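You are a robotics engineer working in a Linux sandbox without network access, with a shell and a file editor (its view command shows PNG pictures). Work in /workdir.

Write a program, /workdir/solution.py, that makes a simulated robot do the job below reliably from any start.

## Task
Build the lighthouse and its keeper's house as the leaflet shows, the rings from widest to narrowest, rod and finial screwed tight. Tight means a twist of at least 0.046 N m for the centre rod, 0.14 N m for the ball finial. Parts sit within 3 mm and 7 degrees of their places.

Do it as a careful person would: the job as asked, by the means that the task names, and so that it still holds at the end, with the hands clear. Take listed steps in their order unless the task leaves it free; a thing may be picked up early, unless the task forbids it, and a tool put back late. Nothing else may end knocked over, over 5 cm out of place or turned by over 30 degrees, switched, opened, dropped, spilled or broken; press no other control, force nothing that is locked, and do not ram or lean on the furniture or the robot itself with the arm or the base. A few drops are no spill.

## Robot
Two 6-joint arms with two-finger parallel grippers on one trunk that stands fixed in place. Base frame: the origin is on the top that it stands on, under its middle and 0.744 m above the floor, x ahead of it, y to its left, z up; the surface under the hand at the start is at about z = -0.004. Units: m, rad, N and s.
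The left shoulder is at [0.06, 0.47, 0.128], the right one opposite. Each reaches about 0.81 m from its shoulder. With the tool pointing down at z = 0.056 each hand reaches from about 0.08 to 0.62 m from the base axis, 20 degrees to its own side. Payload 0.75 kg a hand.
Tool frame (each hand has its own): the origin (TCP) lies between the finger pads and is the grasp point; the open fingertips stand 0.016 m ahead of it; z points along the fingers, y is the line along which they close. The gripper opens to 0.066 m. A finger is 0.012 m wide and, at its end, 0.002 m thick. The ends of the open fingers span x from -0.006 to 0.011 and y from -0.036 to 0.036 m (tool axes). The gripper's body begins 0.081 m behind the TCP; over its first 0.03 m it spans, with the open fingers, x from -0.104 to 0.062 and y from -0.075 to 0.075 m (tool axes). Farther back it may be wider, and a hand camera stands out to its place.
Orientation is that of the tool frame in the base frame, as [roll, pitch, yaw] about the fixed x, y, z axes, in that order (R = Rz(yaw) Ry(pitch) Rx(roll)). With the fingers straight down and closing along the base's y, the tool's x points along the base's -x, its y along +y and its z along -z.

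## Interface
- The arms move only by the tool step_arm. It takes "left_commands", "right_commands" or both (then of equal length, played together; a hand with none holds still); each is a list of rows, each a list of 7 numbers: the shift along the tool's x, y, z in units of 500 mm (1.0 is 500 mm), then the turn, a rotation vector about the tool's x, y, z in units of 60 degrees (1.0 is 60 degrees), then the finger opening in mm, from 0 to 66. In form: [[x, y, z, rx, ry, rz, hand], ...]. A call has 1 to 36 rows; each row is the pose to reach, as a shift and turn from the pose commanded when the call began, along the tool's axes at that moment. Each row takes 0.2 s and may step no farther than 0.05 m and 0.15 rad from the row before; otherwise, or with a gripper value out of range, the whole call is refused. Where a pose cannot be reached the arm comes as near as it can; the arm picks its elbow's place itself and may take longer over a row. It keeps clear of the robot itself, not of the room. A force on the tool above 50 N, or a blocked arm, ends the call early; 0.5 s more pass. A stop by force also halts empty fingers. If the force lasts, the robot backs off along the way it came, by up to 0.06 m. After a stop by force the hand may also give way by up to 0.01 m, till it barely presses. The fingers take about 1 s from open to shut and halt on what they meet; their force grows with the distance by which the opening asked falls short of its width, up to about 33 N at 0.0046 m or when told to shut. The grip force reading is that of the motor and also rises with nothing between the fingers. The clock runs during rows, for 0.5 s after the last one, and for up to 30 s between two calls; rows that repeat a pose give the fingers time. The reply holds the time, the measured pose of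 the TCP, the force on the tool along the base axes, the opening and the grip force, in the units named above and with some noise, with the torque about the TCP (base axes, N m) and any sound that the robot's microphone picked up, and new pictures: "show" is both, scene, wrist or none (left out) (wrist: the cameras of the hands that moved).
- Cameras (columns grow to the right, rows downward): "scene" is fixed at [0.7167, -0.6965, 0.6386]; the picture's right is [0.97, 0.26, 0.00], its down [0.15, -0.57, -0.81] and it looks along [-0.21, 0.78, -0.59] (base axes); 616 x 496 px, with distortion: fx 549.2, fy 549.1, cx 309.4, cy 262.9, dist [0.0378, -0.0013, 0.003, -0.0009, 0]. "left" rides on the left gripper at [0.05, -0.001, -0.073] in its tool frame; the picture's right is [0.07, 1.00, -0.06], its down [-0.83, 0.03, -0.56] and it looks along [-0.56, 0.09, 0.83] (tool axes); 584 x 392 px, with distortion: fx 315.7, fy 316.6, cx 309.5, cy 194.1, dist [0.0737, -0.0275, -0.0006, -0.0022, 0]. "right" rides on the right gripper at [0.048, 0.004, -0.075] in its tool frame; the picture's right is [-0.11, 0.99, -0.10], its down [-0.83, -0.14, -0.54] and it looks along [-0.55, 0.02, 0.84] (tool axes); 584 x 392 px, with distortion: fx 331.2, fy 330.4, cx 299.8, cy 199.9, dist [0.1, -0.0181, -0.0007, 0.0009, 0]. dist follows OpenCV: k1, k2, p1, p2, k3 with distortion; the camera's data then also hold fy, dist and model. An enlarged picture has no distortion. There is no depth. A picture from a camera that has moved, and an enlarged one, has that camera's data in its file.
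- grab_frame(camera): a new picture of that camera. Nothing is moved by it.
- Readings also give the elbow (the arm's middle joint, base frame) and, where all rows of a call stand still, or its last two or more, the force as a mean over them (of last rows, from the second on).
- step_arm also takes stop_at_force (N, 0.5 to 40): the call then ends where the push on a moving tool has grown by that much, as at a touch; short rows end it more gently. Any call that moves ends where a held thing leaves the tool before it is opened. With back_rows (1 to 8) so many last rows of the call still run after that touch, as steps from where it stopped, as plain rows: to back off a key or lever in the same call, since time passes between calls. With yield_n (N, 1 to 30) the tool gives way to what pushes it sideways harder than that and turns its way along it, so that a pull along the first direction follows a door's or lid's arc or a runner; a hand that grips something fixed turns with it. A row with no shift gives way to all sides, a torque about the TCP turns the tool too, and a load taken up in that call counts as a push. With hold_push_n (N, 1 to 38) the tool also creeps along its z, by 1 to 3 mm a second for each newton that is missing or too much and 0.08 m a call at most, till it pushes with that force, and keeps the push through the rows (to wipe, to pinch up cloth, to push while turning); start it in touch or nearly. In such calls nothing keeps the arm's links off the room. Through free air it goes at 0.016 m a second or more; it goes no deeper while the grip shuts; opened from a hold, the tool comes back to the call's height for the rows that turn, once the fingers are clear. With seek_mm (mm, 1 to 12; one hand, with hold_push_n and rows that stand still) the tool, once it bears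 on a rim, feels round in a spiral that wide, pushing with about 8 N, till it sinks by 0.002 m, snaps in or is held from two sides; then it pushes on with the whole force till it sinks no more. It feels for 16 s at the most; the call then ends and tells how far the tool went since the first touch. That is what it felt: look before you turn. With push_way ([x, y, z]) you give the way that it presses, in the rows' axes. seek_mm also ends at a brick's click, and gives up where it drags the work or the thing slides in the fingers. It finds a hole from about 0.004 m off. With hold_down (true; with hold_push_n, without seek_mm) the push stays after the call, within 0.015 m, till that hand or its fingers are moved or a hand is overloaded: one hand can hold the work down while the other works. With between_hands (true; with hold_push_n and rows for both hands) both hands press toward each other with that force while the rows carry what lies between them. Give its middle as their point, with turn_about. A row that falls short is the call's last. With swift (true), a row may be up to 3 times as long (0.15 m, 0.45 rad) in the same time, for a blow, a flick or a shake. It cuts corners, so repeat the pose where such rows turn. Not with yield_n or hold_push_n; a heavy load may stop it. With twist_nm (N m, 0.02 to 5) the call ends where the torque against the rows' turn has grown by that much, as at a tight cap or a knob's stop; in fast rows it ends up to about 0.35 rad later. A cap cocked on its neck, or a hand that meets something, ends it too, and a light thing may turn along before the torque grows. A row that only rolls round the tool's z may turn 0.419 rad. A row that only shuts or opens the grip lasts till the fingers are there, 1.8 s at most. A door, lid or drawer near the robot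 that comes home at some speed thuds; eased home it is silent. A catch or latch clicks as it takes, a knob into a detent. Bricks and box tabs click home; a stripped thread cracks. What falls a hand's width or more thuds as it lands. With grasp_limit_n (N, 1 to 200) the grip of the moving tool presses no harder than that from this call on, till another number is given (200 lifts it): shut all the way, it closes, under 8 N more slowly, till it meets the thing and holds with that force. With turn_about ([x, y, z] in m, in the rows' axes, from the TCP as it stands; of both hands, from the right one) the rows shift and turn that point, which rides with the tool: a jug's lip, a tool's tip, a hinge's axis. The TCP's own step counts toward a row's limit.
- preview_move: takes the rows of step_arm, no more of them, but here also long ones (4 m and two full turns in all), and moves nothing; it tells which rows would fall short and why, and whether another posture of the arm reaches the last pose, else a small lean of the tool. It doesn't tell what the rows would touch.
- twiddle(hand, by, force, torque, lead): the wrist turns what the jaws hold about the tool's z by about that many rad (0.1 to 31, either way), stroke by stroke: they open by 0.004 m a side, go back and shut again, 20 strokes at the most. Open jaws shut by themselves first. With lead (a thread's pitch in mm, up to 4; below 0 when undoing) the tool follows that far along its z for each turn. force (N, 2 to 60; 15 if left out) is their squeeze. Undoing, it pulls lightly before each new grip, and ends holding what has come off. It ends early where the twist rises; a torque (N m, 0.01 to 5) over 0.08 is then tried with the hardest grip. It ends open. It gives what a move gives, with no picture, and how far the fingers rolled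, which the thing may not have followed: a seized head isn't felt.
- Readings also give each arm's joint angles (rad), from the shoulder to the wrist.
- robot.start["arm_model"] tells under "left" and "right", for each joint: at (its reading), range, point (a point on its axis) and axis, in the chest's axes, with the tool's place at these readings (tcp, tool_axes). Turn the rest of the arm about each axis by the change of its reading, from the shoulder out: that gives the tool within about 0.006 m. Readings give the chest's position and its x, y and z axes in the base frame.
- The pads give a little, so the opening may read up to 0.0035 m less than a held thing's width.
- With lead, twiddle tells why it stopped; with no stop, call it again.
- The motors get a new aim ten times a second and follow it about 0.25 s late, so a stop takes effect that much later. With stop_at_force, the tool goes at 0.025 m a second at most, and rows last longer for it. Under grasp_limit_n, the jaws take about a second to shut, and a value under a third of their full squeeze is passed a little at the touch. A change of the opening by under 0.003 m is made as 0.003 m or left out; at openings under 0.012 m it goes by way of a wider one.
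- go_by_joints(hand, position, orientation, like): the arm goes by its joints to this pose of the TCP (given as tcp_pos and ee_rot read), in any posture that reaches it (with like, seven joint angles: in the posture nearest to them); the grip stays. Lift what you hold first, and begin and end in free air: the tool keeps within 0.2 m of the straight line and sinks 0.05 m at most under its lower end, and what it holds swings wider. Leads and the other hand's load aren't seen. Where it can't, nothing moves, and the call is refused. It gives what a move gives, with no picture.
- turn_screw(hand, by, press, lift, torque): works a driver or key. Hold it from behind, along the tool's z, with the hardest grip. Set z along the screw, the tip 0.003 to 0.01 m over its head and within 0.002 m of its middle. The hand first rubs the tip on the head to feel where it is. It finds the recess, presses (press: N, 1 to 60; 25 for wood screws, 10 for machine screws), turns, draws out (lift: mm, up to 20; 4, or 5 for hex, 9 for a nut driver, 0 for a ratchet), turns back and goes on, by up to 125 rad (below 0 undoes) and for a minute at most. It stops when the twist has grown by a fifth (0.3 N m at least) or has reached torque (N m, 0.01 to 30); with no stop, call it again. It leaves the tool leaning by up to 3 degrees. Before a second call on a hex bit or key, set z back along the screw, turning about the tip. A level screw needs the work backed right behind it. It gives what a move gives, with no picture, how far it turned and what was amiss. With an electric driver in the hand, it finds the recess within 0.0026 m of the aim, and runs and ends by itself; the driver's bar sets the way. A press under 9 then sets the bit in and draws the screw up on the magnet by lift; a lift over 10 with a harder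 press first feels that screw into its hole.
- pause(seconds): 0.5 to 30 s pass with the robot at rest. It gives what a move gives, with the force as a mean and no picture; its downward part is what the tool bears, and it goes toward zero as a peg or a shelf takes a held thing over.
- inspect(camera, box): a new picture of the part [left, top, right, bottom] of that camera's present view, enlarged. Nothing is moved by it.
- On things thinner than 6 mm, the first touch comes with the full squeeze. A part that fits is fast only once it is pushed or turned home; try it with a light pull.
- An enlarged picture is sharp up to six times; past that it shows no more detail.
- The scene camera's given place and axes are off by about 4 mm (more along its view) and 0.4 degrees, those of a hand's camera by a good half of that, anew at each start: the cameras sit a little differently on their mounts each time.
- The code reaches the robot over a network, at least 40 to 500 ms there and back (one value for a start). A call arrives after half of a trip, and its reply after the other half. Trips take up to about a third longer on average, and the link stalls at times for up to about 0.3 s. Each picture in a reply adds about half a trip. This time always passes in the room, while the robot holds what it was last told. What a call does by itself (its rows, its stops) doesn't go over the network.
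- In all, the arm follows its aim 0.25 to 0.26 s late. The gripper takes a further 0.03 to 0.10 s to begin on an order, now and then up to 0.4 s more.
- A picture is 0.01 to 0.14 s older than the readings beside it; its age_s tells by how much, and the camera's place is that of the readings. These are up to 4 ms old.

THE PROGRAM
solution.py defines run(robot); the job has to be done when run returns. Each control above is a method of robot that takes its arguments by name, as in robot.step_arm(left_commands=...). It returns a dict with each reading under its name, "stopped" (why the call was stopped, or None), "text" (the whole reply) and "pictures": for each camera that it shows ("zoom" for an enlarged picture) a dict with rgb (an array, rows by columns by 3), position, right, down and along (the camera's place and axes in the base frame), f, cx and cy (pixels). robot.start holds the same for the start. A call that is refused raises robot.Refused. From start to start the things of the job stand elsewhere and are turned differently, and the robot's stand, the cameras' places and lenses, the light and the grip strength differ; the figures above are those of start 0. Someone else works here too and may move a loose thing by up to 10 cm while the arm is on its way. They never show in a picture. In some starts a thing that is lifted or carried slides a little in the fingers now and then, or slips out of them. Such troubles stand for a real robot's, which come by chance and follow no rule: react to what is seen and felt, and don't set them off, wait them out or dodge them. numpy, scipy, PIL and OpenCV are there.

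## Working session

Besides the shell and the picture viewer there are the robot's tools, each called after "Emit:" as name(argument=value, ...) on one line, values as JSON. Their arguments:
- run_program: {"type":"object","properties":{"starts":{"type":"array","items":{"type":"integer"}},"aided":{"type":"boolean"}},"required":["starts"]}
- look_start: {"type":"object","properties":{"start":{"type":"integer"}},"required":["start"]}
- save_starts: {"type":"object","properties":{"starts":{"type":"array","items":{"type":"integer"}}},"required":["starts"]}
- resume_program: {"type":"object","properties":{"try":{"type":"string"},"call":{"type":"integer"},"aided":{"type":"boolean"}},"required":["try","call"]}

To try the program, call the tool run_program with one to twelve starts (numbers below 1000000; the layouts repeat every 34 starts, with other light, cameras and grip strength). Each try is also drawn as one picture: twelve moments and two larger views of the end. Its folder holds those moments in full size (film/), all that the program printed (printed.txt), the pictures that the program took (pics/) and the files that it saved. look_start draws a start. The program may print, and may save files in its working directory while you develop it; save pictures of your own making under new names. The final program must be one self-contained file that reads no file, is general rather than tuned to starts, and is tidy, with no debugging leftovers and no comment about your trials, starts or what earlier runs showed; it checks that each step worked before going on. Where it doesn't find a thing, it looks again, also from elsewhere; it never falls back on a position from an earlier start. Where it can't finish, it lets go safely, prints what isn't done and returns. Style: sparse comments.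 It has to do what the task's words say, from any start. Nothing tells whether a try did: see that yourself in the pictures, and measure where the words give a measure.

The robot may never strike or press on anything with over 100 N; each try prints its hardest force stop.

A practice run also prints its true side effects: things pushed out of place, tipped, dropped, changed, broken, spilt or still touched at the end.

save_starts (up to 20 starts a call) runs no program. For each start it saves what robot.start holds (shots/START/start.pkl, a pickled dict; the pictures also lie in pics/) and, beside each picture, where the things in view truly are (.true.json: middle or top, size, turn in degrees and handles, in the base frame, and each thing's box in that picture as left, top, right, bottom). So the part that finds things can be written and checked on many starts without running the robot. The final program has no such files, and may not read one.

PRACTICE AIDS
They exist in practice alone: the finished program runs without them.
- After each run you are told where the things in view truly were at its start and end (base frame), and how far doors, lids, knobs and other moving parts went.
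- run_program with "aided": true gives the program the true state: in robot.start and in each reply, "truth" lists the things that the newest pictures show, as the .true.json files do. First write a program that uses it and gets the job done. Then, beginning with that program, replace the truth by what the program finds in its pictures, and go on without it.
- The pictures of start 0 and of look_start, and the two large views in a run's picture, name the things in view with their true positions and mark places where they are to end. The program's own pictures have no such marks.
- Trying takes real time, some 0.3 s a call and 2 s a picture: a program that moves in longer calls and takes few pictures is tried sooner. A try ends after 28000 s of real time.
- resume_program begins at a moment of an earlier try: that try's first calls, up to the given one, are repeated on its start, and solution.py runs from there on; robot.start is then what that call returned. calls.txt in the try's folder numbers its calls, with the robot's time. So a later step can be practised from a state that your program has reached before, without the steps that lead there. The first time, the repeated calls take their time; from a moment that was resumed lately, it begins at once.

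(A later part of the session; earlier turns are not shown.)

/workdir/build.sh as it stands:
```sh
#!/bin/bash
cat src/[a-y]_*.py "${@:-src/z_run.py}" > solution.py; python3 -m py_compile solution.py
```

```bash
cd /workdir; cat src/c_kit.py src/d_belief.py src/e_view.py
```

```text
KIT_SCALE = 0.9625 * MM
MAT = 6.5 * MM
ROCK_TOP, ROD_TOP, STUD = 17.8, 217.0, 11.7
STUD_AT, SPRUCE_AT, HOUSE_AT = (58.8, -1.7), (-85.9, 27.9), (-29.7, -13.3)
RINGS = [f'ring {k + 1}' for k in range(7)]


def rock_shape():
    rim = np.array([(-108.5, 48.8), (-113.1, -21.0), (-84.0, -55.8), (-5.9, -65.6), (83.5, -57.4), (120.4, -20.5),
                    (114.4, 32.4), (63.8, 60.9), (-44.7, 62.7)])
    shape = Shape().faceted([(*p, z) for p in rim for z in (0.8, 16.2)] + [(*p, 17.5) for p in rim - 1.2 * unit(rim)],
                            smooth=True)
    for at in (SPRUCE_AT, np.add(HOUSE_AT, (14, 0)), np.add(HOUSE_AT, (-14, 0))):
        shape.peg(at, 17.5)
    return shape.peg(STUD_AT, 17.5, 11.5)


def house_shape():
    shape = Shape().faceted(box((-26, 26), (-21, 21), (0.3, 31.7)))
    for side in (1, -1):
        shape.patch([(side * 26, y, z) for y, z in oblong(-5, 5, 11.8, 22.8)], side * EX)
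        shape.patch([(side * x, -21, z) for x, z in oblong(12, 20, 11.8, 22.8)], -EY)
        shape.peg((side * 14, 0), 31.7)
    return shape.patch([(x, -21, z) for x, z in oblong(-5.1, 5.1, 0.4, 21)], -EY)


def leaflet_shape():
    """An A3 card that leans back on a foot, in true mm; it faces along x."""
    up = np.array([-np.sin(31 * DEG), 0, np.cos(31 * DEG)])
    face = [y * EY + h * up for y, h in oblong(-209, 209, 0, 300)]
    return Shape().patch(face, cross(EY, up)).block(face + [p - 4 * EX for p in face])


def glazing_shape():
    shape = Shape().turned([(17.6, 0), (17.6, 30)]).circle(17.6, 2.7, 0).circle(17.6, 0, 0)
    shape.clear = True
    return shape


def oblong(left, right, low, high):
    return [(left, low), (right, low), (right, high), (left, high)]


@lru_cache(None)
def shape_of(name):
    if name in RINGS:
        less = 1.6 * RINGS.index(name)
        return Shape().turned([(29 - less, 0.3), (27.43 - less, 23.65)]).bore(6.46, 23.65)
    return {
        'rock': rock_shape,
        'house': house_shape,
        'glazing': glazing_shape,
        'leaflet': leaflet_shape,
        'rests': lambda: Shape().block(box((-18, 18), (-9, 9), (0, 14))),
        'spruce': lambda: Shape().turned([(15.45, 0), (15.9, 10.4), (10.35, 23.8)], smooth=True)
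        .turned([(12.9, 23.8), (6.1, 39.75)]).turned([(8.9, 39.75), (0.6, 60)]),
        'roof': lambda: Shape().faceted(box((-28, 28), (-25, 25), (0, 4.9)) + box((-28, 28), (-8, 8), (21,)))
        .peg((0, 0), 21),
        'chimney': lambda: Shape().turned([(7.37, 0), (7.37, 16.9)]).turned([(8.4, 16.9), (8.4, 21)])
        .circle(4.9, 21, 1),
        'rod': lambda: Shape().turned([(5.9, 0), (5.9, ROD_TOP - 1.7), (4.2, ROD_TOP)], smooth=True)
        .peg((0, 0), ROD_TOP, 11.3),
        'gallery': lambda: Shape().turned([(28, 0), (28, 5.2)]).turned([(12.9, 5.2), (12.9, 9.7)]).bore(6.46, 9.7)
        .wire(26.6, 17.3, 0.6).wire(26.6, 11.75, 0.6),
        'lens': lambda: Shape().turned([(9.85, 0), (11.36, 2.5), (11.36, 18.7), (9.85, 21)], smooth=True).bore(6.4, 21),
        'cap': lambda: Shape().turned([(22, 0), (22, 7.9), (10.5, 18)]).bore(6.5, 18),
        'finial': lambda: Shape().turned([(6.7, 0), (10, 4.3), (11.1, 8.8), (11.1, 17.2), (9.45, 21.6), (5.7, 24.6),
                                          (2.5, 26)], smooth=True),
    }[name]()


@lru_cache(None)
def finger_shape(opening):
    """Both fingers in tool axes, in mm."""
    shape, w = Shape(), opening / 2
    for side in (1, -1):
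        shape.faceted(box((6.3, -3.5), (side * w, side * (w + 1.9)), (16,))
                      + box((18.2, -26), (side * (w + 6.3), side * (w + 28.6)), (-45,)))
        shape.block(box((12, -19), (side * (w + 7), side * (w + 27)), (-68,))
                    + box((24, -25), (side * (w + 6), side * (w + 27)), (-42,))
                    + box((13, -15), (side * (w + 4), side * (w + 17)), (-18,)))
    shape.lines = [line for line in shape.lines if max(line[0][2], line[1][2]) > 0]
    return shape


PALM = (Shape().block(box((-20, 14), (-76, 76), (-66, -90)) + box((-34, 28), (-20, 20), (-90, -98)))
        .block(box((-36, 28), (-24, 24), (-90, -150)) + box((-22, 22), (-28, 28), (-220,)))
        .block([(x, y, z) for x, z in ((-103, -83), (-114, -113), (-68, -135), (-30, -128), (-30, -110))
                for y in (-24, 24)])
        .block(box((25, 62), (-11, 11), (-66, -92))))
FOREARM = Shape().block(box((-28, 28), (-32, 32), (-25, 315)))
UPPER_ARM = Shape().block(box((-50, 35), (-45, 45), (60, 325)))
TRUNK = Shape().block(box((-80, 80), (-80, 80), (-128, 30)))


def spread(shift, turn):
    """Standard deviations of a pose, from mm and degrees (one figure or three)."""
    return np.r_[np.ones(3) * shift * MM, np.ones(3) * turn * DEG]


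class Frame:
    """A pose in the room, or on a parent frame or arm."""

    def __init__(self, value, parent=None):
        self.value, self.parent, self.span = value, parent, None

    @property
    def T(self):
        return self.value if self.parent is None else self.parent.T @ self.value

    def move(self, d):
        self.value = nudged(self.value, d)

    def slopes(self, size):
        """How the pose depends on the filter's state."""
        J, R = np.zeros((6, size)), np.eye(3)
        if self.parent is not None:
            base = self.parent.T
            J, R = carried(self.T[:3, 3] - base[:3, 3]) @ self.parent.slopes(size), base[:3, :3]
        if self.span is not None:
            J[:, self.span] = block_diag(R, R)
        return J


class Scale:
    """Metres for each mm of the drawing."""

    def __init__(self, value):
        self.value, self.span = value, None

    def move(self, d):
        self.value = self.value * np.exp(d[0])


class Thing(Frame):
    def __init__(self, name, shape, value, scale, parent=None):
        super().__init__(value, parent)
        self.name, self.shape, self.scale = name, shape, scale

    def at(self, T):
        return Thing(self.name, self.shape, T, Scale(self.scale.value))

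    def local(self, P):
        return apply(inv(self.T), P) / self.scale.value

    def point(self, P):
        return apply(self.T, np.asarray(P, float) * self.scale.value)

    def place(self, x=0.0, y=0.0, z=0.0):
        """The pose of a spot on the thing."""
        return self.T @ pose(np.array([x, y, z]) * self.scale.value)

    def hides(self, eye, P, grow):
        return self.shape.hides(self.local(eye), self.local(P), grow)

    def distance(self, P):
        return self.shape.distance(self.local(P)) * self.scale.value


class Belief:
    """A Kalman filter over the poses of things and cameras, the arms' faults and the kit's size."""
    FLOOR = np.r_[spread(0.1, 0.2), 0.003]

    def __init__(self):
        self.cov, self.nodes = np.zeros((0, 0)), []

    def doubt(self, node, sigma):
        """Enter a node, or forget what was known of it."""
        if node.span is None:
            node.span = slice(len(self.cov), len(self.cov) + len(sigma))
            self.cov = block_diag(self.cov, np.eye(len(sigma)))
            self.nodes.append(node)
        self.fade(node.span, 0.0, sigma)
        return node

    def fade(self, span, keep, sigma):
        self.cov[span, :] *= keep
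        self.cov[:, span] *= keep
        self.cov[span, span] += np.diag(np.square(sigma)) * (1 - keep ** 2)

    def loosen(self, node, sigma):
        self.cov[node.span, node.span] += np.diag(np.square(sigma))

    def hang(self, frame, parent, sigma, T=None):
        """Let a frame ride on another parent from now on."""
        frame.value, frame.parent = inv(parent.T) @ (frame.T if T is None else T), parent
        self.doubt(frame, sigma)

    def slopes(self, thing, other):
        n = len(self.cov)
        A = np.zeros((7, n))
        A[:6] = thing.slopes(n) - carried(thing.T[:3, 3] - other.T[:3, 3]) @ other.slopes(n)
        if thing.scale.span is not None:
            A[6, thing.scale.span] = 1
        return A

    def between(self, thing, other):
        """The covariance of a thing's pose and size as seen from another frame."""
        A = self.slopes(thing, other)
        return A @ self.cov @ A.T + np.diag(self.FLOOR ** 2)

    def learn(self, thing, camera, found, info):
        """Take in a fit: the pose and size that a camera found, and the information behind them."""
        A = self.slopes(thing, camera)
        shared = self.cov @ A.T
        S = A @ shared + np.diag(self.FLOOR ** 2)
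        wanted, gain = inv(camera.T) @ found.T, shared @ np.linalg.inv(S)
        slack = np.zeros(7)
        for _ in range(3):
            rest = np.r_[gap(thing.T, camera.T @ wanted), np.log(found.scale.value / thing.scale.value)] - slack
            step = gain @ rest
            slack += rest - A @ step
            for node in self.nodes:
                node.move(step[node.span])
        self.cov -= shared @ np.linalg.solve(np.eye(7) + info @ S, info) @ shared.T
        self.cov = (self.cov + self.cov.T) / 2


class Camera(Frame):
    def __init__(self, name, picture, value, parent=None):
        super().__init__(value, parent)
        self.name, self.lens, self.size = name, picture, np.array(np.shape(picture['rgb'])[1::-1])

    def pixels(self, P, T=None):
        """Where points lie in the plain, distorted picture."""
        X = apply(inv(self.T if T is None else T), P)
        xy = (X[:, :2] / np.maximum(X[:, 2:], 0.01)).clip(-1.3, 1.3)
        k1, k2 = self.lens.get('dist', (0, 0))[:2]
        r2 = (xy ** 2).sum(1, keepdims=True)
        return xy * (1 + k1 * r2 + k2 * r2 ** 2) * self.lens['f'] + (self.lens['cx'], self.lens['cy'])

    def sees(self, P, T=None, border=8):
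        uv = self.pixels(P, T)
        return ((uv > border) & (uv < self.size - border)).all(1)

    def box_around(self, P, margin):
        uv = self.pixels(P).clip(0, self.size)
        half = self.size / 2 * np.clip(((np.ptp(uv, axis=0) + 2 * margin) / self.size).max(), 1 / 6, 1)
        middle = ((uv.min(0) + uv.max(0)) / 2).clip(half, self.size - half)
        return [int(round(v)) for v in (*(middle - half), *(middle + half))]


class View:
    """An undistorted picture with its camera's pose."""

    def __init__(self, picture, T):
        self.T = T
        self.f, self.centre = picture['f'], np.array([picture['cx'], picture['cy']])
        self.rgb = np.asarray(picture['rgb'], np.uint8)
        self.size = np.array(self.rgb.shape[1::-1])
        self.fields = {}

    def project(self, P):
        X = apply(inv(self.T), P)
        return X[..., :2] / np.maximum(X[..., 2:], 1e-3) * self.f + self.centre

    def ray(self, uv):
        d = (np.asarray(uv, float) - self.centre) / self.f
        return np.concatenate([d, np.ones(d.shape[:-1] + (1,))], -1) @ self.T[:3, :3].T

    def on_level(self, uv, z):
        d = self.ray(uv)
        return self.T[:3, 3] + d * (z - self.T[2, 3]) / np.minimum(d[..., 2:], -1e-3)

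    def inside(self, uv, border=0):
        return ((uv >= border) & (uv <= self.size - 1 - border)).all(-1)

    def pixels(self, uv):
        flat = np.asarray(uv, np.float32).reshape(len(uv), -1, 2)
        got = cv2.remap(self.rgb, flat[..., 0] - 0.5, flat[..., 1] - 0.5, cv2.INTER_LINEAR,
                        borderMode=cv2.BORDER_REPLICATE)
        return got.reshape(np.shape(uv)[:-1] + (3,)).astype(np.float32)

    def outline(self, thing, others=(), spacing=7.0):
        """The visible edge points of a thing (its own axes), their pixels and normals, and which are outline."""
        eye, scale = self.T[:3, 3], thing.scale.value
        depth = max(np.linalg.norm(thing.point(thing.shape.corners) - eye, axis=1).min(), 0.06)
        P, t, rim = thing.shape.edges(thing.local(eye), spacing * depth / self.f / scale)
        X = thing.point(P)
        uv = self.project(X)
        d = self.project(thing.point(P + 0.05 * t)) - uv
        ahead = (X - eye) @ self.T[:3, 2]
        keep = self.inside(uv, 4) & (ahead > 0.02) & (np.linalg.norm(d, axis=1) * ahead > 0.01 * scale * self.f)
        if not thing.shape.clear:
            keep[keep] = ~thing.hides(eye, X[keep], -0.25)
        for other in others:
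            if keep.any():
                keep[keep] = ~other.hides(eye, X[keep] + unit(eye - X[keep]) * 2.5 * MM, 0.7)
        return P[keep], uv[keep], unit(d[keep])[:, ::-1] * (1, -1), rim[keep]

    def in_front(self, thing, others, margin):
        """Those of the others that may hide some of the thing."""
        box_of = self.project(thing.point(thing.shape.corners))
        low, high = box_of.min(0) - margin, box_of.max(0) + margin
        spans = [(other, self.project(other.point(other.shape.corners))) for other in others]
        return [other for other, uv in spans if other.name != thing.name and not other.shape.clear
                and (uv.max(0) > low).all() and (uv.min(0) < high).all()]

    def edge_hits(self, uv, normal, reach):
        """For each point the offsets of the best colour edges along its normal, and their worth."""
        steps = np.arange(-reach - 3, reach + 4)
        side = normal[:, ::-1] * (1, -1)
        line = uv[:, None] + steps[None, :, None] * normal[:, None]
        profile = sum(self.pixels(line + k * side[:, None]) for k in (-2, -1, 0, 1, 2)) / 5
        profile = np.sqrt(profile + 12) * 22
        slope = (2 * (profile[:, 3:-1] - profile[:, 1:-3]) + profile[:, 4:] - profile[:, :-4]) / 8
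        g = np.linalg.norm(slope, axis=2)
        a, b, c = g[:, :-2], g[:, 1:-1], g[:, 2:]
        peak = np.where((b > a) & (b >= c) & self.inside(line[:, 3:-3], 2), b, 0)
        offset = steps[3:-3] + 0.5 * (a - c) / np.minimum(a - 2 * b + c, -1e-6)
        best = np.argsort(-peak, axis=1)[:, :5]
        strength = np.take_along_axis(peak, best, 1)
        worth = strength ** 3 / (strength ** 3 + 7.0 ** 3) * np.sqrt(strength / (strength[:, :1] + 1e-6))
        return np.take_along_axis(offset, best, 1).clip(-reach - 1, reach + 1), worth

    def field(self, shrink):
        """Edge direction (as a doubled angle) and sureness at each pixel of the shrunken picture."""
        if shrink not in self.fields:
            small = cv2.resize(self.rgb, None, fx=1 / shrink, fy=1 / shrink, interpolation=cv2.INTER_AREA)
            small = cv2.GaussianBlur(np.sqrt(small.astype(np.float32) + 12) * 22, (0, 0), 0.6)
            gx, gy = (cv2.Sobel(small, cv2.CV_32F, k, 1 - k, scale=1 / 8) for k in (1, 0))
            xx, xy, yy = (gx * gx).sum(2), (gx * gy).sum(2), (gy * gy).sum(2)
            self.fields[shrink] = cv2.GaussianBlur(np.dstack([xx - yy, 2 * xy]) / (xx + yy + 50)[..., None],
                                                   (0, 0), 0.7)
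        return self.fields[shrink]

    def match(self, uv, normal, reach, shrink):
        """How well an outline fits at each shift within reach, as a map with no shift in its middle."""
        field, n = self.field(shrink), int(np.ceil(reach / shrink))
        cell = np.floor(uv / shrink).astype(int)
        low, high = cell.min(0), cell.max(0)
        pattern = np.zeros((*(high - low + 1)[::-1], 2), np.float32)
        doubled = np.c_[normal[:, 0] ** 2 - normal[:, 1] ** 2, 2 * normal[:, 0] * normal[:, 1]]
        np.add.at(pattern, tuple((cell - low).T[::-1]), doubled / len(uv))
        shift = np.float32([[1, 0, n - low[0]], [0, 1, n - low[1]]])
        window = cv2.warpAffine(field, shift, tuple(int(v) for v in high - low + 1 + 2 * n), flags=cv2.INTER_NEAREST)
        return cv2.matchTemplate(window, pattern, cv2.TM_CCORR)

    def best_shifts(self, uv, normal, reach, count):
        shrink = 2 if reach < 40 else 3
        score = self.match(uv, normal, reach, shrink)
        n = len(score) // 2
        grid = np.arange(-n, n + 1) / n
        score = score * (1 - 0.15 * (grid[:, None] ** 2 + grid ** 2))
        return [(cell - n) * shrink for cell, _ in peaks(score, 3, count)]


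def joined(views):
    """One view made of several from the same place."""
    f = views[0].f
    low = np.min([-view.centre * f / view.f for view in views], axis=0)
    size = np.max([(view.size - view.centre) * f / view.f for view in views], axis=0) - low
    total = np.zeros((int(size[1]), int(size[0]), 4), np.float32)
    for view in views:
        k = f / view.f
        ramps = [np.minimum(np.arange(n), np.arange(n)[::-1]).clip(0, 12) for n in view.size]
        weight = np.outer(ramps[1], ramps[0]).astype(np.float32)[..., None]
        shift = (0.5 - view.centre) * k - low - 0.5
        total += cv2.warpAffine(np.dstack([view.rgb * weight, weight]), np.c_[k * np.eye(2), shift], total.shape[1::-1])
    rgb = total[..., :3] / np.maximum(total[..., 3:], 1e-3)
    return View(dict(rgb=rgb.round(), f=f, cx=-low[0], cy=-low[1]), views[0].T)


def peaks(score, apart, count):
    """The highest local maxima as ((column, row), value)."""
    rows, columns = np.nonzero(score >= cv2.dilate(score, np.ones((2 * apart + 1,) * 2, np.uint8)))
    order = np.argsort(-score[rows, columns])[:count]
    return [(np.array([columns[k], rows[k]]), float(score[rows[k], columns[k]])) for k in order]


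def camera_pose(picture):
    axes = np.column_stack([picture['right'], picture['down'], picture['along']])
    return pose(picture['position'], Rotation.from_matrix(axes).as_matrix())


class Fit:
    """A copy of a thing, moved till its edges lie on those of a picture; S is the covariance of its prior."""

    def __init__(self, view, thing, S, others, reaches, shift=(0, 0)):
        self.thing, weights = thing.at(thing.T), np.linalg.inv(S)
        self.share = self.count = self.surprise = 0.0
        middle = thing.point(thing.shape.corners.mean(0))
        slopes = np.vstack([self.slopes(view, np.array([middle]), n[None]) for n in np.eye(2)])
        offset = S @ slopes.T @ np.linalg.solve(slopes @ S @ slopes.T + np.eye(2), shift)
        self.put(thing, offset)
        for reach in reaches:
            P, uv, normal, rim = view.outline(self.thing, others)
            if len(P) < 8:
                return
            hits, worth = view.edge_hits(uv, normal, reach)
            outward = np.sign(((uv - view.project(self.thing.point(P * (0, 0, 0.5) + (0, 0, 0.5 * P[:, 2].mean()))))
                               * normal).sum(1)) * rim
            for blur in np.geomspace(reach / 2, max(reach / 6, 0.9), 4):
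                X = self.thing.point(P)
                pixel = (X - view.T[:3, 3]) @ view.T[:3, 2] / view.f
                miss = hits - ((view.project(X) - uv) * normal).sum(1)[:, None]
                like = worth * np.exp(-0.5 * (miss / blur) ** 2)
                total = like.sum(1)
                weight = total / (total + 0.15) / (0.2 + 0.6 * blur ** 2 + (0.15 * MM / pixel) ** 2)
                weight *= min(1, 80 / len(P))
                J = np.c_[self.slopes(view, X, normal), outward * (0.25 + 0.1 * MM / pixel)]
                H, b = J.T @ (J * weight[:, None]), J.T @ (weight * (like * miss).sum(1) / (total + 1e-9))
                swell = H[:7, 7] / (H[7, 7] + 1)
                self.info = H[:7, :7] - np.outer(swell, H[:7, 7])
                offset = offset + np.linalg.solve(self.info + weights, b[:7] - swell * b[7] - weights @ offset)
                self.put(thing, offset)
        near = worth * (np.abs(miss) < 1.2 + 0.2 * MM / pixel[:, None])
        self.share, self.count = float(np.minimum(1, 1.5 * near.max(1)).mean()), len(P)
        self.surprise = float(offset @ weights @ offset)

    @property
    def merit(self):
        return self.share - 0.008 * self.surprise

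    def put(self, thing, offset):
        self.thing.value = nudged(thing.T, offset)
        self.thing.scale.value = thing.scale.value * np.exp(offset[6])

    def slopes(self, view, X, normal):
        """How far each point moves along its normal in the picture, by the thing's nudge and growth."""
        pixel = (X - view.T[:3, 3]) @ view.T[:3, 2] / view.f
        slope = np.c_[normal, -(normal * (view.project(X) - view.centre)).sum(1) / view.f] / pixel[:, None]
        slope, arm = slope @ view.T[:3, :3].T, X - self.thing.T[:3, 3]
        return np.c_[slope, cross(arm, slope), (slope * arm).sum(1)]


def track(view, thing, S, others):
    """The best fit of a thing near where it is expected."""
    corners = thing.point(thing.shape.corners)
    middle = corners.mean(0)
    across = view.T[:3, :2].T @ carried(middle - thing.T[:3, 3])[:3]
    pixels = view.f / norm(middle - view.T[:3, 3])
    reach = min(3.5 * np.sqrt(np.linalg.eigvalsh(across @ S[:6, :6] @ across.T)[-1]) * pixels, 200)
    others = view.in_front(thing, others, reach)
    warp = 2 * np.sqrt(np.trace(S[3:, 3:])) * np.linalg.norm(corners - middle, axis=1).max() * pixels
    reaches = (16, 9, 5, 4) if warp > 12 else (9, 5, 4)
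    fits = [Fit(view, thing, S, others, reaches)]
    _, uv, normal, _ = view.outline(thing, others, 5.0)
    if reach > 6 and len(uv) >= 8:
        fits += [Fit(view, thing, S, others, reaches, shift) for shift in view.best_shifts(uv, normal, reach, 2)]
    return max(fits, key=lambda fit: fit.merit)
```

```bash
cd /workdir; cat src/f_arm.py src/g_cell.py; cat exp/e8.py; cat dev.py; cat truth.py
```

```text
class Setback(Exception):
    """A step did not work; it may on another attempt."""


class Arm:
    """One arm: where its readings put it, where it truly is, and how to move it finely.

    The joints stick, so each stays put till its aim has crossed a band; aims are set at the band's edge."""
    FAULTS = np.r_[spread(3, (0.3, 0.3, 0.1)), np.full(3, 3 * MM), 0.015, 0.02, 0.025, 0.05, 0.04, 0.05,
                   np.full(6, 0.012), 0, 0.002, 0.004, 0.012, 0.012, 0, np.full(6, 0.004)]
    USUAL = np.array([0.6, 0.3, 1.4, 0.0, 1.0, 0.0])

    def __init__(self, robot, side, belief):
        self.robot, self.side, self.belief = robot, side, belief
        start = robot.start
        self.chain = Chain(start['arm_model'][side], np.array(start['chest position']))
        self.real = copy.copy(self.chain)
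        self.value, self.span = np.zeros(len(self.FAULTS)), None
        belief.doubt(self, self.FAULTS)
        self.q = np.array(start[side + '_joint angles'])[Chain.JOINTS]
        self.edges = np.zeros((2, 6))
        self.opening, self.limit, self.held = 66.0, 200.0, None
        self.take(start)
        self.aim, self.commanded = self.q.copy(), self.reading
        mount = inv(self.reading) @ camera_pose(start['pictures'][side])
        self.camera = belief.doubt(Camera(side, start['pictures'][side], mount, self), spread(2.5, 0.3))

    def take(self, reply):
        side, before = self.side, self.q
        self.reading = pose(reply[side + '_tcp_pos'], Rotation.from_euler('xyz', reply[side + '_ee_rot']).as_matrix())
        self.q = self.chain.refine(np.array(reply[side + '_joint angles'])[Chain.JOINTS], self.reading)
        self.width, self.squeeze = reply[side + '_width'] / MM, reply[side + '_finger_force']
        self.force = np.array(reply[side + '_contact_force'])
        moved = norm(self.q - before)
        keep = np.exp(-0.5 * (moved / 0.6) ** 2 - moved / 5)
        self.belief.fade(slice(self.span.stop - 6, self.span.stop), keep, self.FAULTS[-6:])
        self.value = np.r_[self.value[:-6], keep * self.value[-6:]]
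        self.move(0)

    def move(self, d):
        self.value = self.value + d
        self.real.lengths = self.chain.lengths + self.value[6:9]
        self.base = nudged(pose(self.chain.shoulder), self.value[:6]) @ pose(-self.chain.shoulder)
        self.T = self.true_pose(self.q)

    def causes(self, q):
        return np.hstack([np.eye(6), np.diag(q - self.USUAL), np.diag(self.chain.gravity(q)), np.eye(6)])

    def bent(self, q):
        return q + self.causes(q) @ self.value[9:]

    def true_pose(self, q):
        return self.base @ self.real.fk(self.bent(q))

    def slopes(self, size):
        q = self.bent(self.q)
        T, points, _ = self.real.frames(q)
        J = np.zeros((6, size))
        links = np.vstack([unit([points[2] - points[1], points[3] - points[2], T[:3, 2]]).T, np.zeros((3, 3))])
        J[:, self.span] = np.hstack([carried(T[:3, 3] - points[0]), links, self.real.jacobian(q) @ self.causes(self.q)])
        return J

    def postures(self, T):
        """The readings at which the tool is truly at T."""
        found = []
        for true in self.real.ik(inv(self.base) @ T):
            q = 2 * true - self.bent(true)
            found.append(q + true - self.bent(q))
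        return found

    def near(self, T, q=None):
        """The posture for T that follows on from q, or None."""
        q = self.q if q is None else q
        found = [q + wrap(p - q) for p in self.postures(T)]
        best = min(found, key=lambda p: norm(p - q), default=None)
        return best if best is not None and self.room(best) > 0 else None

    def room(self, q):
        """How far the posture is from the joints' ends and from a straight elbow."""
        return min((q - self.chain.low).min() - 0.06, (self.chain.high - q).min() - 0.06, q[2] - self.chain.crank - 0.25)

    def parts(self, q=None, opening=None):
        """Fingers, palm, forearm and upper arm, now or in another posture."""
        T, points, axes = self.real.frames(self.bent(self.q if q is None else q))
        opening = round(2 * (self.width if opening is None else opening)) / 2
        links = [pose(points[k], np.c_[cross(axes[1], z), axes[1], z])
                 for k in (2, 1) for z in [unit(points[k + 1] - points[k])]]
        return [Thing(f'{self.side} {name}', shape, self.base @ at, Scale(MM)) for name, shape, at in
                zip(('fingers', 'palm', 'forearm', 'upper arm'), (finger_shape(opening), PALM, FOREARM, UPPER_ARM),
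                    (T, T, *links))]

    def line(self, T, step=0.012, start=None):
        """Postures along the straight way to T, or None."""
        q = self.q if start is None else start
        first = self.true_pose(q)
        d = gap(first, T)
        n, path = int(max(norm(d[:3]) / step, norm(d[3:]) / (5 * step))) + 2, []
        for k in range(n):
            q = self.near(nudged(first, d * np.sin((k + 1) / n * np.pi / 2)), q)
            if q is None:
                return None
            path.append(q)
        return path

    def glide(self, T, step=0.012, **options):
        path = self.line(T, step)
        if path is None:
            raise Setback(f'the {self.side} arm does not reach so far')
        return self.follow(path + path[-1:], **options)

    def grip(self, opening, limit=None):
        self.opening = opening
        options = {} if limit in (None, self.limit) else {'grasp_limit_n': limit}
        self.limit = limit or self.limit
        self.send([self.aim] * 3, **options)

    def band(self, q):
        """The lead of the aim at which each joint begins to move down, and up."""
        load = self.chain.gravity(q)
        middle = load * (0, -0.003, -0.0019, 0, 0, 0)
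        half = np.array([0.003, 0.006, 0.009, 0.004, 0.005, 0.004]) + abs(load) * (0, 0.00165, 0, 0, 0, 0)
        return np.array([middle - half, middle + half]) + self.edges

    def send(self, aims, **options):
        """Play joint aims as rows; gives the last reply."""
        poses, last = [], self.aim
        for aim in aims:
            step = gap(self.chain.fk(last), self.chain.fk(aim))
            n = int(max(norm(step[:3]) / 0.045, norm(step[3:]) / 0.135, abs(aim - last).max() / 0.2)) + 1
            poses += [last + (aim - last) * (k + 1) / n for k in range(n)]
            last = aim
        for first in range(0, len(poses), 36):
            batch = poses[first:first + 36]
            moves = [inv(self.commanded) @ self.chain.fk(aim) for aim in batch]
            rows = [[*map(float, np.r_[D[:3, 3] / 0.5, rotvec(D[:3, :3]) / (60 * DEG)]), float(self.opening)]
                    for D in moves]
            reply = self.robot.step_arm(**{self.side + '_commands': rows}, **options)
            self.aim, self.commanded = batch[-1], self.chain.fk(batch[-1])
            self.take(reply)
            if reply['stopped']:
                self.aim, self.commanded = self.q.copy(), self.reading
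                break
        return reply

    def follow(self, path, learn=0.15, push=0.0, **options):
        """Lead the joints through the postures of a path."""
        aims, last, lead = [], self.q, self.aim - self.q
        way = np.zeros(6)
        for q in path:
            moving = abs(q - last) > 0.0008
            turned = moving & (np.sign(q - last) != way)
            way = np.where(moving, np.sign(q - last), way)
            band = self.band(q)
            before, lead = lead, np.where(way > 0, band[1], np.where(way < 0, band[0], lead))
            if (abs(lead - before) * turned > 0.008).any():
                aims.append(last + lead)
            aims.append(q + lead + push)
            last = np.where(moving, q, last)
        reply = self.send(aims, **options)
        if learn and not reply['stopped']:
            short = learn * np.clip(path[-1] - self.q, -0.012, 0.012)
            self.edges += short * np.array([np.where(way < 0, 1, 0.5), np.where(way > 0, 1, 0.5)]) * abs(way)
            self.edges = np.clip(self.edges, -0.025, 0.025)
        return reply

    def jump(self, q):
        """Go to a posture by the robot's own joint move, which also pins down what is commanded."""
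        T = self.chain.fk(q)
        reply = self.robot.go_by_joints(hand=self.side, position=T[:3, 3].tolist(), like=np.insert(q, 2, 0).tolist(),
                                        orientation=Rotation.from_matrix(T[:3, :3]).as_euler('xyz').tolist())
        self.aim, self.commanded = q.copy(), T
        self.take(reply)


class Cell:
    """The robot and what stands before it: looking, and moving clear of things."""

    def __init__(self, robot):
        self.robot, self.belief = robot, Belief()
        self.arms = [Arm(robot, side, self.belief) for side in ('left', 'right')]
        picture = robot.start['pictures']['scene']
        self.scene = self.belief.doubt(Camera('scene', picture, camera_pose(picture)), spread(6, 0.5))
        self.scale = self.belief.doubt(Scale(KIT_SCALE), [0.035])
        self.mat = self.belief.doubt(Frame(pose()), spread((0.01, 0.01, 7), (0.1, 0.1, 0.001)))
        self.things = {}
        self.random = np.random.default_rng(0)

    def other(self, arm):
        return self.arms[arm is self.arms[0]]

    def put(self, name, T, sigma, parent=None):
        if name not in self.things:
            self.things[name] = Thing(name, shape_of(name), T, self.scale)
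        self.belief.hang(self.things[name], parent or self.mat, sigma, T)
        return self.things[name]

    def screens(self, camera):
        """Whatever may hide a thing from this camera."""
        parts = [part for arm in self.arms for part in arm.parts()[:1 if arm.camera is camera else 4]]
        return parts + list(self.things.values())

    def snap(self, camera, box):
        return View(self.robot.inspect(camera=camera.name, box=box)['pictures']['zoom'], camera.T)

    def panorama(self, camera, points, tiles):
        """Enlarged pictures of all the tiles that hold some of the points, joined into one view."""
        uv = camera.pixels(points)
        size = camera.size * min(1, 1.08 / tiles)
        corners = itertools.product(*(np.linspace(0, camera.size[k] - size[k], tiles) for k in (0, 1)))
        views = [self.snap(camera, [int(round(v)) for v in (*low, *(low + size))]) for low in map(np.array, corners)
                 if ((uv >= low) & (uv <= low + size)).all(1).any()]
        return joined(views)

    def look(self, camera, things, points=None):
        """Take a picture of the things and learn from it; gives the names of those that were found."""
        points = np.vstack([thing.point(thing.shape.corners) for thing in things]) if points is None else points
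        doubt = max(np.sqrt(np.trace(self.belief.between(thing, camera)[:3, :3])) for thing in things)
        away = np.linalg.norm(points - camera.T[:3, 3], axis=1).min()
        view = self.snap(camera, camera.box_around(points, (2 * doubt + 4 * MM) / away * camera.lens['f']))
        return {thing.name for thing in things if self.study(camera, view, thing)}

    def study(self, camera, view, thing):
        view.T = camera.T
        fit = track(view, thing, self.belief.between(thing, camera), self.screens(camera))
        if fit.share > 0.5 and fit.surprise < 30 and fit.count >= 12:
            self.belief.learn(thing, camera, fit.thing, fit.info)
            return fit

    def obstacles(self, arm, without=()):
        things = [thing for thing in self.things.values() if thing is not arm.held and thing not in without]
        things += self.other(arm).parts(opening=66)
        things += [Thing('trunk', TRUNK, pose(self.other(arm).chain.shoulder), Scale(MM))]
        return Obstacles(things, self.mat.T[2, 3])

    def travel(self, arm, goal):
        """Take the arm to a posture, by way of others if need be."""
        obstacles = self.obstacles(arm)
        load = arm.held and (arm.held, arm.held.value)

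        def room(q):
            return obstacles.room(arm, q, max(arm.width, arm.opening), load)

        start, ends = arm.q, (min(room(arm.q), 0.03), min(room(goal), 0.03))

        def between(a, b):
            tips = [arm.chain.fk(q)[:3, 3] for q in (a, (a + b) / 2, b)]
            n = int(max(abs(b - a).max() / 0.07, (norm(tips[1] - tips[0]) + norm(tips[2] - tips[1])) / 0.02)) + 2
            return [a + (b - a) * (k + 1) / n for k in range(n)]

        def clear(a, b):
            return all(room(q) > min(0.028, ends[0] - 0.002 + 0.04 * norm(q - start),
                                     ends[1] - 0.002 + 0.04 * norm(q - goal))
                       for q in sorted(between(a, b), key=lambda _: self.random.random()))

        def raised(q, by):
            return q - np.array([0, by, 0, 0, -0.6 * by * np.sign(q[4]), 0])

        ways = [[]] + [[raised(q, by) for q in at] for by in (0.12, 0.25, 0.45) for at in ([start], [goal], [start, goal])]
        for attempt in range(150):
            if attempt < len(ways):
                way = ways[attempt]
            else:
                via = (start + goal) / 2 + self.random.normal(0, (0.3, 0.25, 0.3, 0.2, 0.2, 0.3)) - (0, 0.4, 0, 0, 0, 0)
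                way = [raised(start, self.random.uniform(0, 0.3)), via, raised(goal, self.random.uniform(0, 0.3))]
            stops = [start] + way + [goal]
            if all(arm.room(q) > -0.03 for q in way) and all(clear(a, b) for a, b in zip(stops, stops[1:])):
                path = np.array([start] + [q for a, b in zip(stops, stops[1:]) for q in between(a, b)])
                n = int(len(path) * 0.75) + 3
                at = (1 - np.cos(np.arange(1, n + 1) / n * np.pi)) / 2 * (len(path) - 1)
                eased = np.column_stack([np.interp(at, np.arange(len(path)), joint) for joint in path.T])
                if arm.follow(list(eased) + [goal])['stopped']:
                    raise Setback(f'the {arm.side} arm was stopped on its way')
                return
        raise Setback(f'no clear way for the {arm.side} arm')

    def parked(self, arm):
        return arm.postures(pose((0.28, np.sign(arm.chain.shoulder[1]) * 0.52, 0.32), hand_axes(0, 0.3)))[0]

    def park(self, arm):
        if norm(arm.q - self.parked(arm)) > 0.2:
            self.travel(arm, self.parked(arm))


class Obstacles:
    """Points on all that an arm must keep clear of, and the level of the mat."""

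    def __init__(self, things, level):
        self.points = np.vstack([thing.point(thing.shape.skin) for thing in things])
        self.level = level

    def gap_to(self, thing, within=0.04):
        corners = thing.point(thing.shape.corners)
        near = ((self.points > corners.min(0) - within) & (self.points < corners.max(0) + within)).all(1)
        return min(within, corners[:, 2].min() - self.level, *thing.distance(self.points[near]).min(keepdims=True, initial=1))

    def room(self, arm, q, opening, load=None, fingers=0.0):
        """The least clearance in a posture; so much more is granted to the fingers."""
        parts = arm.parts(q, opening)
        gaps = [self.gap_to(part) + more for part, more in zip(parts, (fingers, 0, -0.004, -0.004))]
        if load:
            gaps.append(self.gap_to(load[0].at(parts[0].T @ load[1])))
        return min(gaps)
import pickle
def run(robot):
    c=Cell(robot)
    for a in c.arms: a.jump(a.q-[0,0.35,0,0,0,0])
    for a in c.arms: a.jump(c.parked(a))
    P=np.array([(x,y,0) for x in np.arange(0.15,0.78,0.03) for y in np.arange(-0.6,0.61,0.03)]+[(0.15,y,0.2) for y in(-.2,0,.2)])
    v=c.panorama(c.scene,P,3)
    t=robot.grab_frame(camera='scene')['truth']
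    cv2.imwrite('pano.png',v.rgb[...,::-1])
    pickle.dump(dict(f=v.f,cx=v.centre[0],cy=v.centre[1],T=v.T,truth=t,start=robot.start),open('pano.pkl','wb'))
import glob,json,pickle,sys,os,time
for _f in sorted(glob.glob('/workdir/src/[a-y]_*.py')): exec(compile(open(_f).read(),_f,'exec'))
from truth import truth,NAMES,scale as tscale
from PIL import Image
np.set_printoptions(precision=2,suppress=True,linewidth=220)
def kscale(s): return tscale(s)*0.9625*MM
def load(f):
    p=json.load(open(f[:-4]+'.json'));p['rgb']=np.array(Image.open(f).convert('RGB'));return p
def sheet(ims,out,cols):
    w=max(i.shape[1] for i in ims);h=max(i.shape[0] for i in ims)
    W=np.zeros((h*((len(ims)+cols-1)//cols),w*min(cols,len(ims)),3),np.uint8)
    for k,i in enumerate(ims): W[(k//cols)*h:(k//cols)*h+i.shape[0],(k%cols)*w:(k%cols)*w+i.shape[1]]=i
    Image.fromarray(W).save(out)
def logpics(run):
    L=pickle.load(open(run+'/log.pkl','rb'));files=sorted(glob.glob(run+'/pics/*zoom.png'));k=0
    for e in L:
        if 'zoom' in e['r']['pictures']: e['file']=files[k];k+=1
    return L
def meas(r,h): return pose(r[h+'_tcp_pos'],Rotation.from_euler('xyz',r[h+'_ee_rot']).as_matrix())
def start(s): return pickle.load(open(f'/workdir/shots/{s}/start.pkl','rb'))
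def chain(h,s=4): st=start(s);return Chain(st['arm_model'][h],np.array(st['chest position']))
import json,numpy as np
NAMES=['rock']+[f'ring{i}' for i in range(7)]+['gallery','lens','glazing','cap','house','roof','chimney','spruce']
def truth(s):
    T=json.load(open(f'/workdir/shots/{s%34}/pics/000_scene.true.json'))['things']
    return dict(zip(NAMES,T))
def scale(s):
    t=truth(s);return (t['rock']['size'][0]+t['rock']['size'][1]*0.556)/(0.228+0.1268*0.556)
```

View /workdir/start0/pics/000_scene.png

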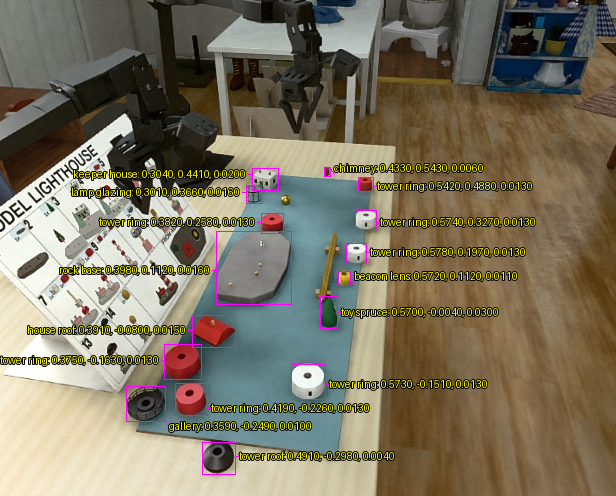

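```bash
cd /workdir; ./build.sh exp/e8.py; ls runs/005_start2 runs/007_start34 runs/008_start38 | head -40; ls v | head -80; ls pics | head
```

```text
runs/005_start2:
calls.txt
film.png
log.pkl
printed.txt
solution.py

runs/007_start34:
calls.txt
film.png
log.pkl
printed.txt
solution.py

runs/008_start38:
calls.txt
film.png
log.pkl
printed.txt
solution.py
a.png
b.png
scenes0.png
scenes1.png
scenes2.png
```

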